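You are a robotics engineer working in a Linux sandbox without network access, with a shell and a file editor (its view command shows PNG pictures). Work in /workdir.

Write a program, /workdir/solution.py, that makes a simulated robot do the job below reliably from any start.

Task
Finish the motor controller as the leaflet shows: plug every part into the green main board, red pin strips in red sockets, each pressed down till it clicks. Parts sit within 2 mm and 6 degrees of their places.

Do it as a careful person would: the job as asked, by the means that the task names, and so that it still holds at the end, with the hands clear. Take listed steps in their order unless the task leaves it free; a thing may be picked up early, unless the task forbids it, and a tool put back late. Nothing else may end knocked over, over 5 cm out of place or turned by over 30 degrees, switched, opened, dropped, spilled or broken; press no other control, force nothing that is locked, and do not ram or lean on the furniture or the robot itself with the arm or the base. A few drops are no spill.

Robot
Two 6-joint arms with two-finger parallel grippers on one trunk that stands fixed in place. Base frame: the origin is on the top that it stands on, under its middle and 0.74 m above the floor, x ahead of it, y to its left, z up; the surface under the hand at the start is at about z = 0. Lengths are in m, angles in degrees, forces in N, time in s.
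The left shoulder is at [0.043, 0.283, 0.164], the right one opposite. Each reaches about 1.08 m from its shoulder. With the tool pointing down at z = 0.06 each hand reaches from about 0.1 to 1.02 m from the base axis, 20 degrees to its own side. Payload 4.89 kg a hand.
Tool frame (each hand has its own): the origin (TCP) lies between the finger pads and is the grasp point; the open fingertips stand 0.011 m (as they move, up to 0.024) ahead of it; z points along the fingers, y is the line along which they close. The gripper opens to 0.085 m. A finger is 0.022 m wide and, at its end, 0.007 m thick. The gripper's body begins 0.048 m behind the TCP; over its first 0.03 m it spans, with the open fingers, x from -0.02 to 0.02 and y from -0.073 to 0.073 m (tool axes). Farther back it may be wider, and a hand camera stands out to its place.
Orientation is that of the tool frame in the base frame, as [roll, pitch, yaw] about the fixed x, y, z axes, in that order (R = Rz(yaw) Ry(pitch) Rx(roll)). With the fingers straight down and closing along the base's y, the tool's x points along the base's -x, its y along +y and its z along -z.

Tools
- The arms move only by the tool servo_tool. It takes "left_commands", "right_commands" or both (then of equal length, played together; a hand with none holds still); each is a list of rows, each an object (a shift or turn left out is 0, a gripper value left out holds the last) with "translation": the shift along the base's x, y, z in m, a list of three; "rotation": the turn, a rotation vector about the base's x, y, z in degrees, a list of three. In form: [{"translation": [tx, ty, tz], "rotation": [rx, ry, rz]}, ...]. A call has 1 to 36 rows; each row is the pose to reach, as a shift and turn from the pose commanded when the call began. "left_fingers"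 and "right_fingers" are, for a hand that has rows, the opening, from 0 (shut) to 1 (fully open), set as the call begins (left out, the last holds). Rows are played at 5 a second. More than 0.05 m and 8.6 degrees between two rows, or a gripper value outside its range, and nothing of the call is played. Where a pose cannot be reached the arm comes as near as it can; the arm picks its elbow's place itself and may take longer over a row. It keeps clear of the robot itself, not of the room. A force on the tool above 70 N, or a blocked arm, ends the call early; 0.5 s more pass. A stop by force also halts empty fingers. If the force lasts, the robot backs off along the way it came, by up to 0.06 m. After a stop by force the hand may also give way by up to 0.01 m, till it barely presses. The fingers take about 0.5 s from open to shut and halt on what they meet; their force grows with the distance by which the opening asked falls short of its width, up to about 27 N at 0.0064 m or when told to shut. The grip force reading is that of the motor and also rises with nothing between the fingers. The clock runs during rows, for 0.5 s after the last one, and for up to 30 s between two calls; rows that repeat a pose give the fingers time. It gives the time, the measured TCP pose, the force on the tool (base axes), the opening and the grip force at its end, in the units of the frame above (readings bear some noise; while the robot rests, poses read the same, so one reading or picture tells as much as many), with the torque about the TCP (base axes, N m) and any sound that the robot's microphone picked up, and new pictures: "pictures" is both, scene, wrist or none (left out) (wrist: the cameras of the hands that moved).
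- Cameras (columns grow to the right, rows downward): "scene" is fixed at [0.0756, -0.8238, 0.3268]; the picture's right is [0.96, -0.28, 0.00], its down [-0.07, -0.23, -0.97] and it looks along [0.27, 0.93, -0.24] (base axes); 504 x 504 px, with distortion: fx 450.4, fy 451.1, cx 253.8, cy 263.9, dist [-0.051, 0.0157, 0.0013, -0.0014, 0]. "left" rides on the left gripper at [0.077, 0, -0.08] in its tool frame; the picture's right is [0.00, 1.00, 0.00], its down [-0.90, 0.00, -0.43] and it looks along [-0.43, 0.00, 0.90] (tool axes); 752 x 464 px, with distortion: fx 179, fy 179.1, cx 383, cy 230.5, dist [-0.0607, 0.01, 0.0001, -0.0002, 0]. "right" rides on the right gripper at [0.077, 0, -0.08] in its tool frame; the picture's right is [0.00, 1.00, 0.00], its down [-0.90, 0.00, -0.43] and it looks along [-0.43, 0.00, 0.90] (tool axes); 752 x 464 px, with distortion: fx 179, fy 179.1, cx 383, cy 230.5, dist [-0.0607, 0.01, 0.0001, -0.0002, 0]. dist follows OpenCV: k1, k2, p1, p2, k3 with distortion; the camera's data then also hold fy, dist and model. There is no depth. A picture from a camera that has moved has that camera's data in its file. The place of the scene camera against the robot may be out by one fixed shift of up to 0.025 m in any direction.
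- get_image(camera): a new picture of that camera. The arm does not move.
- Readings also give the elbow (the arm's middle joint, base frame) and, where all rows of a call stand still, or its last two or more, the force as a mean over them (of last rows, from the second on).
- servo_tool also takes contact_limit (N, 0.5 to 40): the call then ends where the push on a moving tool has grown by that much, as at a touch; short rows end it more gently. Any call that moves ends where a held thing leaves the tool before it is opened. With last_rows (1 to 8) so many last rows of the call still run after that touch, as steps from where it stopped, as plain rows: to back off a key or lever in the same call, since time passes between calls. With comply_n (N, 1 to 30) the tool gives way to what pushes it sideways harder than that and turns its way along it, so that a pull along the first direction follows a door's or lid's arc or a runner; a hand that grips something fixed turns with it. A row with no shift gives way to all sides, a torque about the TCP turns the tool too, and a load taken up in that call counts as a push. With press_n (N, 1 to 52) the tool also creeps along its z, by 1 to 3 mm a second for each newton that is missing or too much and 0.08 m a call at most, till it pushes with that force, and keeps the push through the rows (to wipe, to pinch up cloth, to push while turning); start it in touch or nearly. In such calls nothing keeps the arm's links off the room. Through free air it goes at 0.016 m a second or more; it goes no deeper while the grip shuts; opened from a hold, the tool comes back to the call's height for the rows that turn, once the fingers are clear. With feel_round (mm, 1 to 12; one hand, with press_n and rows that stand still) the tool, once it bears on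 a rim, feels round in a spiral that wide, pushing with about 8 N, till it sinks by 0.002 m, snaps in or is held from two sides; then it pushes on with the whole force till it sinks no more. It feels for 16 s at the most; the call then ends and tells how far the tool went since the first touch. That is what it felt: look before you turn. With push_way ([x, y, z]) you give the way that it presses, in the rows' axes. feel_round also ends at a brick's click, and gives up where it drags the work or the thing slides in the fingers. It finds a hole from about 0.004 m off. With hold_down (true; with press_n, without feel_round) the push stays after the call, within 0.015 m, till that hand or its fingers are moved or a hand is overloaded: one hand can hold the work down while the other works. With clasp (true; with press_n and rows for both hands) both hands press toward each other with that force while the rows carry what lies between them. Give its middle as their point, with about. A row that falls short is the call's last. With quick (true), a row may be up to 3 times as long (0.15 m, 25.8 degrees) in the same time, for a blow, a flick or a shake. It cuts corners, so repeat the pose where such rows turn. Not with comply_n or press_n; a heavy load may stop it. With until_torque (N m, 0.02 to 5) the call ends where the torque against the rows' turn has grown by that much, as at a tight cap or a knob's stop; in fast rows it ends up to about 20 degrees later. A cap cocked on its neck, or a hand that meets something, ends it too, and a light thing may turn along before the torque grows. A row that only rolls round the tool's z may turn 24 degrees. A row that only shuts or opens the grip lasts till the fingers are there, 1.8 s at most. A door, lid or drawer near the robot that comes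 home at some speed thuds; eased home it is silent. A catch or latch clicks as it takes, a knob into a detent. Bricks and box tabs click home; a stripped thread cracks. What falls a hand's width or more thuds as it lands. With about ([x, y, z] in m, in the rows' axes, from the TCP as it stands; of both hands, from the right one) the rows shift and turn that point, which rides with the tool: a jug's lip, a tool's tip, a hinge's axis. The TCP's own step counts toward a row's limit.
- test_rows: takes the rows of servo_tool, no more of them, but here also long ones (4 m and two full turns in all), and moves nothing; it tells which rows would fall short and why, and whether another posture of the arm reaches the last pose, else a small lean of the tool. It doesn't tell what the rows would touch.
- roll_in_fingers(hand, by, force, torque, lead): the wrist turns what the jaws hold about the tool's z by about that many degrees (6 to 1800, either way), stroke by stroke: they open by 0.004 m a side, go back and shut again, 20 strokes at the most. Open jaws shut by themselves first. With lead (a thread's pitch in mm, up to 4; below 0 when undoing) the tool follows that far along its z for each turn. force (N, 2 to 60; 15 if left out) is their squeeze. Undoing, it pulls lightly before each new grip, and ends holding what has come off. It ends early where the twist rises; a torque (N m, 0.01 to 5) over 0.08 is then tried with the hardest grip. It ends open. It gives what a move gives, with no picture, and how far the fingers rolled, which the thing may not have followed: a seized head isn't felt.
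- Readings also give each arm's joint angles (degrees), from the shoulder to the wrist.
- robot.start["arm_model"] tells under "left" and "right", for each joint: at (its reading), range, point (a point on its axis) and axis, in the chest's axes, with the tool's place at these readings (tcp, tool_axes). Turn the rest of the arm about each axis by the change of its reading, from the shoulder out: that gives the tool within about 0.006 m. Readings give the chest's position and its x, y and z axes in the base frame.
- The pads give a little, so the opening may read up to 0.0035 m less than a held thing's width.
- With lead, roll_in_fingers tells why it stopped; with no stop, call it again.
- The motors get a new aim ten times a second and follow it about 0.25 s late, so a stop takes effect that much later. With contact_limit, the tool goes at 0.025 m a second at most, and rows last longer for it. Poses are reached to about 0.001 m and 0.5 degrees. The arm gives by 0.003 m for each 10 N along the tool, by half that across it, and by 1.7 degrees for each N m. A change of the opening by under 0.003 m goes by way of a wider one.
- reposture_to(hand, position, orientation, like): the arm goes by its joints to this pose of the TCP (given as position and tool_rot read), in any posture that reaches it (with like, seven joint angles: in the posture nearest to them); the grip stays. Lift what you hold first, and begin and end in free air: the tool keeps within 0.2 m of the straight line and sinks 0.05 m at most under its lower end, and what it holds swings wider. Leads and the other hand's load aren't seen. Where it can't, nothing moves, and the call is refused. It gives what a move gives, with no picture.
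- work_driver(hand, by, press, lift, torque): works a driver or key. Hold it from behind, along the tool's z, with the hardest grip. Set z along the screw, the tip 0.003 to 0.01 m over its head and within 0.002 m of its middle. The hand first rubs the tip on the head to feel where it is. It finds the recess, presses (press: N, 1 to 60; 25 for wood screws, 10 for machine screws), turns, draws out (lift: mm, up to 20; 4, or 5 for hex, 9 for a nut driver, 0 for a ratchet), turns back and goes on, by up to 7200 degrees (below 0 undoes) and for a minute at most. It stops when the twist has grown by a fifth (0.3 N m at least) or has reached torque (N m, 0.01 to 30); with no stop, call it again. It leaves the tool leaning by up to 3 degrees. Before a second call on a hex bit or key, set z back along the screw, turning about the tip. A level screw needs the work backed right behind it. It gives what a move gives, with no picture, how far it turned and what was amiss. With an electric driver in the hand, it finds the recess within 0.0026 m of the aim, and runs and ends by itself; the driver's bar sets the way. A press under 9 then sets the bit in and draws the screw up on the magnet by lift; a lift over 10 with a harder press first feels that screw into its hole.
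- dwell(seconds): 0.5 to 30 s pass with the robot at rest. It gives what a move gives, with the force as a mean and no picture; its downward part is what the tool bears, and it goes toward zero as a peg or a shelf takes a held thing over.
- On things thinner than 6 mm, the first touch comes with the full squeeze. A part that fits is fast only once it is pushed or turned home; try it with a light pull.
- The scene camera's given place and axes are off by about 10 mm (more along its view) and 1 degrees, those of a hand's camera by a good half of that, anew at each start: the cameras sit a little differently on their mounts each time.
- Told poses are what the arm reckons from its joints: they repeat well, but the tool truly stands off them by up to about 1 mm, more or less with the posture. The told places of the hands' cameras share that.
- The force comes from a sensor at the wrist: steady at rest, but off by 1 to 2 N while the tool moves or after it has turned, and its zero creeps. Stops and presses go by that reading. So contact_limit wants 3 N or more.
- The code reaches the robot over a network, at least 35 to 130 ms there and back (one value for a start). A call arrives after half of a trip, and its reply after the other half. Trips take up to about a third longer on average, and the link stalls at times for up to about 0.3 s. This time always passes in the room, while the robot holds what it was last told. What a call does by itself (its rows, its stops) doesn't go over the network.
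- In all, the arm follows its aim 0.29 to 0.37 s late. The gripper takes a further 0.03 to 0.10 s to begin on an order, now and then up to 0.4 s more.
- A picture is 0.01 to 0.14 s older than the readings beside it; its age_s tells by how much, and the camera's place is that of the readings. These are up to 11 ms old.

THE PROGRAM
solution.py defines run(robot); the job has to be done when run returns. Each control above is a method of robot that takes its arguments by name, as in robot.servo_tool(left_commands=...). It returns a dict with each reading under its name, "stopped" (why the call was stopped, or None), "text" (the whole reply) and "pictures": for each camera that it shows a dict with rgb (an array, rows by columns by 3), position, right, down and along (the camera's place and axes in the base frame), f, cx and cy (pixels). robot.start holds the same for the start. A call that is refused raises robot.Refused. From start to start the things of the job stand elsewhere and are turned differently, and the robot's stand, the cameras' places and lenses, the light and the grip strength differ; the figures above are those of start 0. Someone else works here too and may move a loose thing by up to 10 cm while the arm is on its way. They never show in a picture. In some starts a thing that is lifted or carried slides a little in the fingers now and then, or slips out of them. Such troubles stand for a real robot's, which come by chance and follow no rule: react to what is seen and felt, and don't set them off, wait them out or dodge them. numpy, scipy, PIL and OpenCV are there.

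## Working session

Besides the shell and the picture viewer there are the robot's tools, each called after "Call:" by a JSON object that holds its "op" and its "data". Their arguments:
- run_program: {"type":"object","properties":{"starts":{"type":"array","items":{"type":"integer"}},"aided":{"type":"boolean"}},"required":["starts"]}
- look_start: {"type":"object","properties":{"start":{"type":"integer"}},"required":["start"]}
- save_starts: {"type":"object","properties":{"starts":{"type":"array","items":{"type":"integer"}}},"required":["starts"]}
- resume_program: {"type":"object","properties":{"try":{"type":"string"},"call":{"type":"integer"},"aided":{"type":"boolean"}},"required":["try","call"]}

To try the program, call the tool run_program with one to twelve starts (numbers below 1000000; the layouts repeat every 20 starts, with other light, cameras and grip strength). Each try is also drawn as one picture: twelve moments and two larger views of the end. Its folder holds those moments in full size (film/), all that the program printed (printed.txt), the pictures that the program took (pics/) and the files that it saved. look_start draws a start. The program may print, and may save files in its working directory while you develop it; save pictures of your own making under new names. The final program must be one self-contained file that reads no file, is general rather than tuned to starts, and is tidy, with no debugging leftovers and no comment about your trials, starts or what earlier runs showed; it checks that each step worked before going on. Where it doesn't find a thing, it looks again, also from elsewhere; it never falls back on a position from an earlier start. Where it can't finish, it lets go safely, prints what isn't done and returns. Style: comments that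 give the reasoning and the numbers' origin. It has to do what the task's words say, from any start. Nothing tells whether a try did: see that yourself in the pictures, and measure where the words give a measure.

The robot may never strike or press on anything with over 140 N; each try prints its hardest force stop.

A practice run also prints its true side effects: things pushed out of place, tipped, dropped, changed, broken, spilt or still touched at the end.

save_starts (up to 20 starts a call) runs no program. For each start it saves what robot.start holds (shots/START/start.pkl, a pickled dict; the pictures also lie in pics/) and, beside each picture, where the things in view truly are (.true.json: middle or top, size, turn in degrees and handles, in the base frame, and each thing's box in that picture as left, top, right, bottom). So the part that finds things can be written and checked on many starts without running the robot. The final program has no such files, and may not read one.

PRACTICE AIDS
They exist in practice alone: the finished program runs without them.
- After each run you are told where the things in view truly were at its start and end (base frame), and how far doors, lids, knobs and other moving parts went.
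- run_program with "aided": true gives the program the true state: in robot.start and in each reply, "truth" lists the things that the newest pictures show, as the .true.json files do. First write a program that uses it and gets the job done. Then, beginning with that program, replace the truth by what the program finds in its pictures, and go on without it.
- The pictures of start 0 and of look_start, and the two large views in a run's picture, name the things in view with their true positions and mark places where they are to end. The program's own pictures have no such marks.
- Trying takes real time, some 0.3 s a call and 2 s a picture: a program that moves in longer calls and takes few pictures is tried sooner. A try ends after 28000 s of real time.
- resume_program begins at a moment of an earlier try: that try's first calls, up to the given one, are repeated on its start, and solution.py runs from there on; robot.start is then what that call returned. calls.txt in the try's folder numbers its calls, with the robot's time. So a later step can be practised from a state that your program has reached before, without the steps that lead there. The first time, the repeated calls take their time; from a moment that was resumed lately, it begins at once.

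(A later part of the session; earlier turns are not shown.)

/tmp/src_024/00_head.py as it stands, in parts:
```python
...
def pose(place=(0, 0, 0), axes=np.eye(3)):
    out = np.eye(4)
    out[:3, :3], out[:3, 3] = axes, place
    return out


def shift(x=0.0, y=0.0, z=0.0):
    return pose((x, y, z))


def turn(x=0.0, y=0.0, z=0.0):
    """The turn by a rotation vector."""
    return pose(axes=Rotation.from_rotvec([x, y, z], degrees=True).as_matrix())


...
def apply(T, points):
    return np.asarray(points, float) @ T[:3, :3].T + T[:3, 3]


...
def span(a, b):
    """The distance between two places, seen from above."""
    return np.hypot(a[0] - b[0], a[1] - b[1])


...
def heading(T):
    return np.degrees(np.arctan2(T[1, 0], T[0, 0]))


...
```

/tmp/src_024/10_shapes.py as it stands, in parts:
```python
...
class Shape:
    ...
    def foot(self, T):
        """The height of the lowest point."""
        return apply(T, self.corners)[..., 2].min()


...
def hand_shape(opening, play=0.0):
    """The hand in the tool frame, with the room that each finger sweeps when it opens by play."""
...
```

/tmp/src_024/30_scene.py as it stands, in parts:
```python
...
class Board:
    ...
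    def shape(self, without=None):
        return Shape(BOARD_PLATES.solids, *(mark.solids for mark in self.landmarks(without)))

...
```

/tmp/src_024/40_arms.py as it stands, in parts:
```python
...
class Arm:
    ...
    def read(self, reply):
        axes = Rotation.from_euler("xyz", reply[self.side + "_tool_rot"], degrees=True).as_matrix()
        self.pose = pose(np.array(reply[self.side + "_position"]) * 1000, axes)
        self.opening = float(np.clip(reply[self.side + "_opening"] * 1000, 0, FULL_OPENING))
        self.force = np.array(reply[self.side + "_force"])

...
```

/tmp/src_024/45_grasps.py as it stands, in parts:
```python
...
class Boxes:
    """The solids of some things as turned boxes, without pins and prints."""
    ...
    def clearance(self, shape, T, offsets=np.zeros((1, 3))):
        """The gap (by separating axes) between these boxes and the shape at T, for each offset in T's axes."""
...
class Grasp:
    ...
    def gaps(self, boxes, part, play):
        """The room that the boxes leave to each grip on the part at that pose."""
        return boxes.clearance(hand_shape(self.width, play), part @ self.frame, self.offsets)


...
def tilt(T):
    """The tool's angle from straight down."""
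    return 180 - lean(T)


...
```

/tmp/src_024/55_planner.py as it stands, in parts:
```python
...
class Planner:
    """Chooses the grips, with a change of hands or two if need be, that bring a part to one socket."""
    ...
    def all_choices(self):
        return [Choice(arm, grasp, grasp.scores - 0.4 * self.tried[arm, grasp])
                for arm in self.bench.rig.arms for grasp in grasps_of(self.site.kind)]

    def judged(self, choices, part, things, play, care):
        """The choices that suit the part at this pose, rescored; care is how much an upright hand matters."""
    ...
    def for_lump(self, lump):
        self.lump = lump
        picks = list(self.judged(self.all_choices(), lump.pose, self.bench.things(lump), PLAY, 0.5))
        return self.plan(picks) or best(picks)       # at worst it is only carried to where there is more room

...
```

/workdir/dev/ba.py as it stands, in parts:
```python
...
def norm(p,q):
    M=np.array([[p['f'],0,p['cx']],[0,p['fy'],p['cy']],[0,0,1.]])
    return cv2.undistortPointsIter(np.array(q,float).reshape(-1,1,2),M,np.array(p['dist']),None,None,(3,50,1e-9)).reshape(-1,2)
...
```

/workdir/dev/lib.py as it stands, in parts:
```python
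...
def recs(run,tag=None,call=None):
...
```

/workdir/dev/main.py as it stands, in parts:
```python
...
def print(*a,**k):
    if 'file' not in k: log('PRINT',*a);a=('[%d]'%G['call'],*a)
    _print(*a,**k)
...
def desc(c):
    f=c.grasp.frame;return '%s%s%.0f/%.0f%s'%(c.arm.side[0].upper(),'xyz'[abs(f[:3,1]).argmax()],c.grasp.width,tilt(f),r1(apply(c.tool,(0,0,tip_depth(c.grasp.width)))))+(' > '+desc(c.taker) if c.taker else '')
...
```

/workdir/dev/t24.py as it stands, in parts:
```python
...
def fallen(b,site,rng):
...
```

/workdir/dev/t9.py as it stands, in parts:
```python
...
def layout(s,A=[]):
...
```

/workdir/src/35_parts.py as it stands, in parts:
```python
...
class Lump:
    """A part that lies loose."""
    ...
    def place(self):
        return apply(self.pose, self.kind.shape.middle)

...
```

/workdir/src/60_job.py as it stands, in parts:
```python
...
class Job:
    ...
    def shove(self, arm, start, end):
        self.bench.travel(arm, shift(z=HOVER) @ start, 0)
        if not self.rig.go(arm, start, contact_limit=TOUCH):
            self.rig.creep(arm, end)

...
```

```bash
cd /workdir; cat > dev/t25.py <<'E'
# replay the planner on a recorded identification
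exec(open('/workdir/dev/t24.py').read())
def replay(run,call):
    for c,a,tr in recs(run,'locate',[call]):
        v,kind,guess,things=a[:4];b=layout(4);b.mat=things[0][1];b.leaflet=things[2][1];b.board.pose=things[4][1]
        b.walls=Boxes([(KEEP_OUT,pose()),(BEHIND_LEAFLET,b.leaflet)]);l=Lump(kind,guess);b.lumps=[l]
        site=[s for s in b.board.sites if s.kind is kind][0]
        return b,l,site
E
cat > dev/t15.py <<'E'
exec(open('/workdir/dev/t25.py').read())
b,l,site=replay('025_start41',861)
p=Planner(b,site);c=p.for_lump(l);T=l.pose@c.tool;print(T,hand_shape(24).foot(T),b.leaflet[:3,3],heading(b.leaflet))
th=b.things(l);G=Boxes(th[:2]);X=Boxes(th[2:])
for c in p.all_choices()[:96]:
    if tilt(l.pose@c.grasp.frame)<52:
        g,x=c.grasp.gaps(G,l.pose,4),c.grasp.gaps(X,l.pose,4);i=np.minimum(g+1,x).argmax();T=l.pose@c.grasp.frame@shift(*c.grasp.offsets[i])
        print(desc(c,l.pose),T[:3,2],T[:3,0],'g %.1f x %.1f s %.1f'%(g[i],x[i],c.scores[i]),b.walls.clearance(hand_shape(30),T),apply(T,(0,0,24)))
E
python3 dev/t15.py
```

```text
[[  0.67   0.03   0.74 488.88]
 [  0.02  -1.     0.02 172.16]
 [  0.74   0.    -0.67  24.92]
 [  0.     0.     0.     1.  ]] 0.6156996035653819 [522.  32.   0.] 4.0
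Ly24/33 [ 0.55  0.02 -0.84] [-0.84 -0.03 -0.55] g 2.5 x 2.4 s -2.6 [2.83] [507.95 172.74   9.35]
Ly24/18 [ 0.31  0.01 -0.95] [-0.95 -0.03 -0.31] g 2.2 x 1.9 s -3.2 [2.29] [506.06 172.69   9.83]
Ly24/3 [ 0.05  0.   -1.  ] [-1.   -0.03 -0.05] g 2.4 x 3.0 s -3.3 [3.28] [503.29 172.6   10.85]
Ly24/12 [-0.21 -0.01 -0.98] [-0.98 -0.03  0.21] g 0.1 x 0.5 s -3.6 [0.51] [494.02 172.32   7.7 ]
Ly24/27 [-0.45 -0.01 -0.89] [-0.89 -0.03  0.45] g -8.1 x -11.7 s -2.1 [-29.54] [487.83 172.13   1.32]
Ly24/42 [-0.67 -0.02 -0.74] [-0.74 -0.02  0.67] g -3.2 x -16.6 s -3.8 [-106.41] [518.98 173.08   3.97]
Ly24/48 [ 0.74  0.02 -0.67] [-0.67 -0.02 -0.74] g 6.3 x -13.0 s -4.1 [-0.43] [520.35 173.12  18.83]
Lx25/33 [ 0.55  0.02 -0.84] [-0.03  1.   -0.  ] g -12.8 x -1.9 s -3.5 [-0.93] [506.55 154.69   6.84]
Lx25/36 [ 0.52  0.27 -0.81] [-0.17  0.96  0.22] g -13.0 x -3.0 s -2.7 [-2.07] [505.53 166.66   7.85]
Lx25/43 [ 0.46  0.51 -0.73] [-0.3   0.86  0.42] g -13.0 x -2.7 s -2.5 [-1.83] [503.65 171.23  10.51]
Lx25/43 [ 0.49 -0.49 -0.73] [ 0.25  0.87 -0.42] g -12.9 x -2.5 s -3.5 [-1.58] [504.01 153.41  10.79]
Lx25/36 [ 0.54 -0.24 -0.81] [ 0.11  0.97 -0.22] g -12.9 x -2.5 s -3.4 [-1.57] [505.42 154.05   8.6 ]
Ly24/33 [ 0.55  0.02 -0.84] [0.84 0.03 0.55] g 2.5 x 2.4 s -2.6 [2.83] [507.95 172.74   9.35]
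Ly24/48 [ 0.74  0.02 -0.67] [0.67 0.02 0.74] g 5.1 x 4.7 s -3.5 [5.15] [510.74 172.83  13.36]
Ly24/42 [-0.67 -0.02 -0.74] [ 0.74  0.02 -0.67] g -3.2 x -16.6 s -3.8 [-106.41] [518.98 173.08   3.97]
Ly24/27 [-0.45 -0.01 -0.89] [ 0.89  0.03 -0.45] g -4.6 x -8.2 s -4.0 [-76.48] [486.74 172.1    5.8 ]
Ly24/12 [-0.21 -0.01 -0.98] [ 0.98  0.03 -0.21] g -9.2 x -16.9 s -2.3 [-73.89] [515.43 172.97  -7.04]
Ly24/3 [ 0.05  0.   -1.  ] [1.   0.03 0.05] g -8.0 x -7.4 s -4.2 [-7.39] [487.33 172.12   0.48]
Ly24/18 [ 0.31  0.01 -0.95] [0.95 0.03 0.31] g 2.2 x 1.9 s -3.2 [2.29] [506.06 172.69   9.83]
Lx25/33 [ 0.55  0.02 -0.84] [ 0.03 -1.    0.  ] g -12.8 x -1.9 s -3.5 [-0.93] [506.55 154.69   6.84]
Lx25/36 [ 0.54 -0.24 -0.81] [-0.11 -0.97  0.22] g -12.9 x -2.5 s -3.4 [-1.57] [505.42 154.05   8.6 ]
Lx25/43 [ 0.49 -0.49 -0.73] [-0.25 -0.87  0.42] g -12.9 x -2.5 s -3.5 [-1.58] [504.01 153.41  10.79]
Lx25/43 [ 0.46  0.51 -0.73] [ 0.3  -0.86 -0.42] g -13.0 x -2.7 s -2.5 [-1.83] [503.65 171.23  10.51]
Lx25/36 [ 0.52  0.27 -0.81] [ 0.17 -0.96 -0.22] g -13.0 x -3.0 s -2.7 [-2.07] [505.53 166.66   7.85]
```

```bash
cd /workdir; cat > dev/t26.py <<'E'
# quasi-static pushing test of the shove planner
exec(open('/workdir/dev/t24.py').read())
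def poly(p): p=p.reshape(-1,3)[:,:2];return p[ConvexHull(p).vertices]
def contact(A,B):
    best=None
    for P,Q,s in ((B,A,1),(A,B,-1)):
        e=np.roll(P,-1,0)-P;n=np.c_[e[:,1],-e[:,0]]/np.linalg.norm(e,axis=1)[:,None]
        d=n@Q.T-(n*P).sum(1)[:,None];i=d.min(1).argmax()
        if best is None or d[i].min()>best[0]: best=(d[i].min(),s*n[i])
    if best[0]>-.02: return
    a,I=cv2.intersectConvexConvex(np.float32(A-A[0]),np.float32(B-A[0]))
    return None if I is None else (-best[0],best[1],I.reshape(-1,2).mean(0)+A[0])
def simulate(b,l,start,end,rng):
    S=b.board.shape();O=[poly(apply(b.board.pose,c)) for c,lo,hi in zip(S.corners[2:],S.low[2:],S.high[2:]) if (hi-lo).min()>1 and lo[2]+33<l.place[2]+3]
    O=[o for o in O if span(o.mean(0),l.place)<80];T=l.pose;A0=poly(apply(T,l.kind.shape.corners));c0=l.place[:2];q=np.zeros(3)
    def cur(q): return (A0-c0)@turn(z=np.degrees(q[2]))[:2,:2].T+c0+q[:2]
    F=poly(apply(start,(CORNERS-.5)*(22,15,1)))+rng.normal(0,.6,2);d=(end-start)[:2,3]
    for s in np.linspace(0,1,int(np.linalg.norm(d))+2):
        old=q.copy();near=[o for o in O if np.linalg.norm(o.mean(0)-c0-q[:2])<np.linalg.norm(o[0]-o[2])/2+16]
        for it in range(25):
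            deep=0
            for B in [F+s*d]+near:
                k=contact(cur(q),B)
                if k: dep,n,p=k;r=p-c0-q[:2];m=r[0]*n[1]-r[1]*n[0];q+=dep/(1+m*m/40)*np.r_[n,m/40];deep=max(deep,dep)
            if deep<.06: break
        if deep>.5: q=old;break
    return Lump(l.kind,shift(*c0+q[:2])@turn(z=np.degrees(q[2]))@shift(*-c0)@T)
b=layout(4);allr=[]
for i in map(int,sys.argv[2:]):
    rng=np.random.default_rng(i);site=b.board.sites[i];res=[];t0=time.time()
    for n in range(int(sys.argv[1])):
        l=fallen(b,site,rng);p=Planner(b,site);C=p.all_choices();r2=np.random.default_rng(n)
        for k in range(12):
            if any(p.judged(C,l.pose,b.things(l),4,.5)): break
            try: arm,s,e=p.shove(l)
            except Trouble: k='X%d(%.0f,%.0f)'%(k,*apply(inv(b.board.pose),l.place)[:2]);break
            l=simulate(b,l,s,e,r2);b.lumps=[l]
        else: k='L(%.0f,%.0f)'%tuple(apply(inv(b.board.pose),l.place)[:2])
        if k: res.append(k)
    print(site.kind.name[:6],*res,'t%.0f'%(time.time()-t0))
E
(python3 dev/t26.py 40 7 9 & python3 dev/t26.py 40 8 10 3 5; wait)
```

```text
yellow X0(39,-21) L(35,-22) L(-16,13) L(19,-30) 2 X0(42,-4) 1 1 1 1 11 X0(41,30) X4(23,-25) 1 9 X0(38,-1) L(-22,13) X2(59,12) L(-72,13) X0(46,-27) 1 1 4 X3(-1,25) 1 t450
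termin 1 L(-37,-47) t31
steppe 1 t5
radio  1 1 t7
Still running in the background as job /tmp/bash_jobs.1000/f7055a00a962 (pid 7748).
```

```bash
kill -- -$(cat /tmp/bash_jobs.1000/f7055a00a962/pid) 2>/dev/null; cd /workdir; ls; wc -l src/*
```

```text
dev
o.png
pics
runs
shots
solution.py
src
start0
   100 src/00_head.py
   158 src/10_shapes.py
    30 src/15_kinds.py
   290 src/20_vision.py
   147 src/30_scene.py
   308 src/35_parts.py
   176 src/40_arms.py
   131 src/45_grasps.py
   237 src/50_bench.py
   137 src/55_planner.py
   348 src/60_job.py
  2062 total
```

```bash
cd /workdir; cat src/00_head.py src/10_shapes.py src/15_kinds.py
```

```text
import copy
import itertools
from collections import Counter
from contextlib import suppress
from dataclasses import dataclass, field
from functools import cache, cached_property, lru_cache

import cv2
import numpy as np
from scipy import ndimage
from scipy.optimize import least_squares
from scipy.spatial import ConvexHull
from scipy.spatial.transform import Rotation


# ------------------------------------------------------------------ poses
# Lengths are in mm and angles in degrees; a pose is a 4 x 4 matrix.

def pose(place=(0, 0, 0), axes=np.eye(3)):
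    out = np.eye(4)
    out[:3, :3], out[:3, 3] = axes, place
    return out


def shift(x=0.0, y=0.0, z=0.0):
    return pose((x, y, z))


def turn(x=0.0, y=0.0, z=0.0):
    """The turn by a rotation vector."""
    return pose(axes=Rotation.from_rotvec([x, y, z], degrees=True).as_matrix())


def inv(T):
    return pose(-T[:3, 3] @ T[:3, :3], T[:3, :3].T)


def apply(T, points):
    return np.asarray(points, float) @ T[:3, :3].T + T[:3, 3]


def placed(T, place):
    """The pose with the axes of T at another place."""
    return pose(place, T[:3, :3])


def turn_between(A, B):
    """The rotation vector, in the outer frame, that takes A's axes to B's."""
    return Rotation.from_matrix(B[:3, :3] @ A[:3, :3].T).as_rotvec(degrees=True)


def apart(A, B):
    """Distance and angle between two poses."""
    return np.linalg.norm(A[:3, 3] - B[:3, 3]), np.linalg.norm(turn_between(A, B))


def span(a, b):
    """The distance between two places, seen from above."""
    return np.hypot(a[0] - b[0], a[1] - b[1])


def nudged(T, step):
    """T after a step (shift, rotation vector) in its own axes."""
    return T @ shift(*step[:3]) @ turn(*step[3:])


def step_between(A, B):
    """The step for which nudged(A, step) is B."""
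    D = inv(A) @ B
    return np.r_[D[:3, 3], turn_between(np.eye(4), D)]


def swing(a, b):
    """The rotation vector of the least turn that takes direction a to b."""
    axis = np.cross(a, b)
    size = np.linalg.norm(axis)
    return axis / max(size, 1e-9) * np.degrees(np.arctan2(size, np.dot(a, b)))


def heading(T):
    return np.degrees(np.arctan2(T[1, 0], T[0, 0]))


def lean(T):
    """The angle of the pose's z from upright."""
    return np.degrees(np.arccos(np.clip(T[2, 2], -1, 1)))


def wrap(angle):
    return (angle + 180) % 360 - 180


UP = np.array([0.0, 0.0, 1.0])
DOWN = turn(y=180)      # the tool pointing down, its camera toward the robot


def tool_down(x, y, z, yaw=0.0):
    return shift(x, y, z) @ turn(z=yaw) @ DOWN


# ------------------------------------------------------------------ shapes
# Sizes and colours are those of the kit, as close pictures of it show them.

PAINTS = dict(
    wood=(190, 165, 125), mat=(126, 133, 142), pink=(200, 150, 160), paper=(185, 185, 182), plate=(70, 70, 75),
    green=(50, 125, 75), red=(175, 65, 62), blue=(55, 90, 175), rose=(140, 80, 86), slate=(76, 90, 140),
    purple=(86, 66, 112), navy=(68, 82, 134), fins=(50, 76, 126), black=(60, 60, 63), hole=(58, 50, 50),
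    orange=(186, 118, 80), yellow=(180, 156, 66), white=(192, 191, 190), tan=(160, 140, 110),
    steel=(145, 141, 132), gold=(125, 110, 80), ink=(122, 122, 118))
PAINT = {name: number for number, name in enumerate(PAINTS)}
CORNERS = np.array(list(itertools.product((0, 1), repeat=3)))


def block(paint, size, z, at=((0, 0),)):
    """Upright boxes of one size (x, y), or cylinders if the size is one diameter."""
    half = np.ones(2) * size / 2
    return [(PAINT[paint], np.r_[p - half, z[0]], np.r_[p + half, z[1]], np.isscalar(size))
            for p in np.array(at, float).reshape(-1, 2)]


def grid(xs, ys):
    return list(itertools.product(np.atleast_1d(xs), np.atleast_1d(ys)))


def row(count, pitch=2.54):
    return (np.arange(count) - (count - 1) / 2) * pitch


class Shape:
    """A rigid thing made of painted boxes and cylinders."""

    def __init__(self, *blocks):
        self.solids = sum(blocks, [])
        self.paint, self.low, self.high, self.round = map(np.array, zip(*self.solids))
        self.corners = self.low[:, None] + CORNERS * (self.high - self.low)[:, None]
        self.middle = (self.low.min(0) + self.high.max(0)) / 2
        self.size = self.high.max(0) - self.low.min(0)
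        self.hull = self.middle + (CORNERS - 0.5) * self.size

    def moved(self, x, y):
        return [(paint, low + (x, y, 0), high + (x, y, 0), is_round) for paint, low, high, is_round in self.solids]

    @cached_property
    def sides(self):
        """The outward normals of the faces on which it can lie, the largest first."""
        hull = ConvexHull(self.corners.reshape(-1, 3))
        a, b, c = hull.points[hull.simplices.T]
        return hull.equations[np.argsort(-np.linalg.norm(np.cross(b - a, c - a), axis=1)), :3]

    def foot(self, T):
        """The height of the lowest point."""
        return apply(T, self.corners)[..., 2].min()


# A socket's frame, and that of its part when seated, has the board's axes and
# lies in the middle of the pins, level with the socket's top.
PIN = 6.0                # length of all pins and blades
SOCKET = (-8.1, 0)       # from the green surface to the sockets' top
PRINT = (-0.1, 0.02)     # a mark on a socket's top


def strips_along_y(span):
    return (block("red", (4, 21.7), SOCKET, (-span / 2, 0)) + block("blue", (4, 21.7), SOCKET, (span / 2, 0))
            + block("hole", (1.1, 1.1), PRINT, grid(row(2, span), row(8))))


DRIVER_SOCKET = Shape(strips_along_y(12.7), block("navy", 6, (-8.1, -1.5)), block("steel", 5.8, (-1.5, -1.45)))
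PROCESSOR_SOCKET = Shape(block("red", (39.5, 4), SOCKET, (0, 7.62)), block("blue", (39.5, 4), SOCKET, (0, -7.62)),
                         block("hole", (1.1, 1.1), PRINT, grid(row(15), row(2, 15.24))))
RADIO_SOCKET = Shape(strips_along_y(22))
RELAY_SOCKET = Shape(block("black", (3.9, 9.3), SOCKET, grid(row(2, 12.7), 0)))
FUSE_SOCKET = Shape(block("black", (17.8, 3.9), SOCKET))
BUZZER_SOCKET = Shape(block("black", (3.9, 3.9), SOCKET, grid(row(2, 7.6), 0)))
TERMINAL_SOCKET = Shape(block("orange", (20.8, 8.6), SOCKET), block("hole", (18.2, 6), PRINT))
MOTOR_PLUG = Shape(block("white", (12, 6), (-8.1, -1.5)), block("tan", (10, 4), (-1.6, -1.48)))


def pin_strips(size, red_at, pins):
    """A red and a blue strip with their pins below and the solder dots above."""
    return (block("rose", size, (0, 4.2), red_at) + block("slate", size, (0, 4.2), np.negative(red_at))
            + block("gold", (0.6, 0.6), (-PIN, 0), pins) + block("white", (0.8, 0.8), (4.2, 4.7), pins))


def fuse(paint, first_digit):
    return Shape(block(paint, (18.3, 3.8), (0, 10.8)), block(paint, (19.1, 5.1), (10.8, 12.5)),
                 block("steel", (5.2, 0.7), (-PIN, 0), grid(row(2, 9.5), 0)),
                 block("paper", (first_digit, 3.4), (12.4, 12.52), (-1.5, 0)),
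                 block("paper", (0.9, 3.4), (12.4, 12.52), grid((0.7, 2.4), 0)))


DRIVER = Shape(
    pin_strips((2.7, 20.3), (-6.35, 0), grid(row(2, 12.7), row(8))), block("purple", (15.5, 20.2), (2.5, 4.1)),
    block("white", (3.7, 3.7), (4.1, 5.8), (0, -7.6)),
    block("fins", (9, 9), (4.1, 6.8), (0, 1.55)), block("fins", (1.1, 9), (6.8, 15), grid(row(4, 2.63), 1.55)))
PROCESSOR = Shape(
    pin_strips((38.1, 2.7), (0, 7.62), grid(row(15), row(2, 15.24))), block("navy", (43.3, 17.8), (2.5, 4.1)),
    block("steel", (8.9, 7.7), (4.1, 7.9), (-19.1, 0)), block("black", (7.5, 7.5), (4.1, 5.1), (1.9, 0)),
    block("paper", (3.8, 4.5), (4.1, 5.5), (13, 0)))
RADIO = Shape(
    pin_strips((2.7, 20.3), (-11, 0), grid(row(2, 22), row(8))), block("black", (24.6, 24), (2.5, 4.1)),
    block("steel", (15.8, 13.4), (4.1, 7.1), (0, -4.2)), block("ink", (14, 6.2), (4.1, 4.15), (-0.6, 8.1)))
RELAY = Shape(
    block("black", (22.7, 15.5), (0, 25)), block("gold", (0.8, 6.3), (-PIN, 0), grid(row(2, 12.6), 0)),
    block("ink", (15, 3.6), (24.9, 25.02), (0, 2.2)), block("ink", (17.5, 2.6), (24.9, 25.02), (0, -2.3)))
BUZZER = Shape(block("white", 14, (0, 11)), block("hole", 2.2, (10.9, 11.02)),
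               block("steel", (0.7, 0.7), (-PIN, 0), grid(row(2, 7.6), 0)))
TERMINAL = Shape(block("orange", (20.9, 13), (0, 15.7)), block("orange", (17.3, 5), (-PIN, 0)),
                 block("hole", (3.4, 4.6), (15.6, 15.72), grid(row(4, 5.08), 0.55)),
                 block("steel", (3.4, 0.1), (8, 11.4), grid(row(4, 5.08), -6.5)))

MAT_TOP = 8.0            # heights above the table
SOCKET_TOP = 33.1
BOARD_PLATES = Shape(block("plate", (200, 144), (MAT_TOP - SOCKET_TOP, -19)), block("green", (180, 124), (-9.7, -8.1)))
MOTOR_PLUGS = grid(row(4, 40), 52)


def holder(x, y, size, slot=(1, 1), slots_at=()):
    return Shape(block("pink", size, (MAT_TOP, 26.5), (x, y)), block("hole", slot, (26, 26.52), grid(np.add(x, slots_at), y)))


# The mat's frame lies on the table; its pink holders are part of it.
HOLDERS = [*(holder(x, 75, (9.5, 16)) for x in (-304, -251, -198, -145)),
           holder(-250, 0, (30, 12)), holder(-165, 0, (18.5, 16)),
           holder(170, 70, (20.5, 16), (1.8, 7.4), row(2, 12.6)), holder(245, 70, (25, 16), (18, 6), 0),
           holder(170, 0, (21, 16), (15.5, 1.6), 0), holder(245, 0, (21, 16), (15.5, 1.6), 0),
           holder(205, -70, (15.5, 16), (1.7, 1.7), row(2, 7.6))]
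MAT = Shape(block("mat", (680, 340), (0, MAT_TOP)), block("paper", (102, 16), (MAT_TOP, MAT_TOP + 0.1), (-280, -155)),
            *(holder.solids for holder in HOLDERS))
TABLE = Shape(block("wood", (1080, 620), (-30, 0), (0, 20)))       # as far round the mat as a part may get
LEAFLET = Shape(block("paper", (310, 424), (-8, 0), (155, 0)))     # x runs up the slope from the foot
LEAFLET_SLOPE = 60
TRUNK = Shape(block("plate", 156, (0, 20), grid(60, row(2, 840))),      # the arms' feet, shoulders and the post
              block("plate", 126, (0, 230), grid(60, row(2, 840))), block("plate", 110, (0, 700)))


def tip_depth(opening):
    """How far the fingertips stand ahead of the TCP: 11 mm when open, 24 when shut, on an arc between."""
    return np.sqrt(57.5 ** 2 - (opening / 2 - 5.5) ** 2) - 33


@lru_cache(64)
def hand_shape(opening, play=0.0):
    """The hand in the tool frame, with the room that each finger sweeps when it opens by play."""
    tip, inner, outer = tip_depth(opening), opening / 2, opening / 2 + play

    def pair(width, y0, y1, z):
        return block("black", (width, y1 - y0), z, grid(0, row(2, y0 + y1)))

    return Shape(pair(22, inner, outer + 7.5, (tip - 44, tip)),                    # pads
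                 pair(18, inner + 7, outer + 12.5, (tip - 44, tip - 6)),           # their backs
                 pair(30, inner + 1, outer + 34, (tip - 62, tip - 40)),            # knuckles
                 pair(40, min(inner + 1, 12), 73, (-84, tip - 58)),                # links
                 block("black", (40, 88), (-110, -48)),                            # palm
                 block("black", 78, (-290, -107)),                                 # body and wrist
                 block("black", (30, 36), (-130, -91), (-42, 0)),                  # cable box
                 block("black", (70, 40), (-136, -88), (72, 0)))                   # camera and bracket


@dataclass(eq=False)
class Kind:
    """One kind of part."""
    name: str
    shape: Shape
    socket: Shape
    places: list             # of its sockets on the board
    handles: list            # the blocks by which it may be gripped, the widest first
    unease: tuple            # what a grip across its x, and one across its y, takes off a plan's score
    hides_yaw: bool = False  # whether only a look from the side tells for sure how it is turned
    reversible: bool = False  # whether it is the same after half a turn
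    slack: float = 1.3       # it stands farther off than this only if a pin is beside its hole


FUSE_HANDLE = block("black", (18.8, 4.4), (0, 12.5))

# In the leaflet's order.
KINDS = [
    Kind("stepper driver", DRIVER, DRIVER_SOCKET, grid(row(4, 40), 33),
         block("black", (15.5, 20.3), (0, 4.2)) + block("black", (9, 9), (6.5, 15), (0, 1.55)), (0, 0.6)),
    Kind("processor board", PROCESSOR, PROCESSOR_SOCKET, [(-48, -5)], block("black", (45.2, 17.8), (0, 4.2), (-1, 0)), (2.5, 0)),
    Kind("radio module", RADIO, RADIO_SOCKET, [(14, -5)], block("black", (24.6, 24), (0, 4.2)), (0, 0.6)),
    Kind("relay", RELAY, RELAY_SOCKET, [(60, -5)], block("black", (23, 15.6), (0, 25)), (0, 0.3)),
    Kind("red blade fuse", fuse("red", 1.1), FUSE_SOCKET, [(-58, -42)], FUSE_HANDLE, (0.6, 0), reversible=True),
    Kind("yellow blade fuse", fuse("yellow", 1.7), FUSE_SOCKET, [(-16, -42)], FUSE_HANDLE, (0.6, 0), reversible=True),
    Kind("buzzer", BUZZER, BUZZER_SOCKET, [(17, -42)], block("black", 14, (0, 11)), (0, 0),
         hides_yaw=True, reversible=True, slack=0.8),
    Kind("terminal block", TERMINAL, TERMINAL_SOCKET, [(50, -42)], block("black", (20.9, 13), (0, 15.7)), (0, 0.6), hides_yaw=True)]
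```

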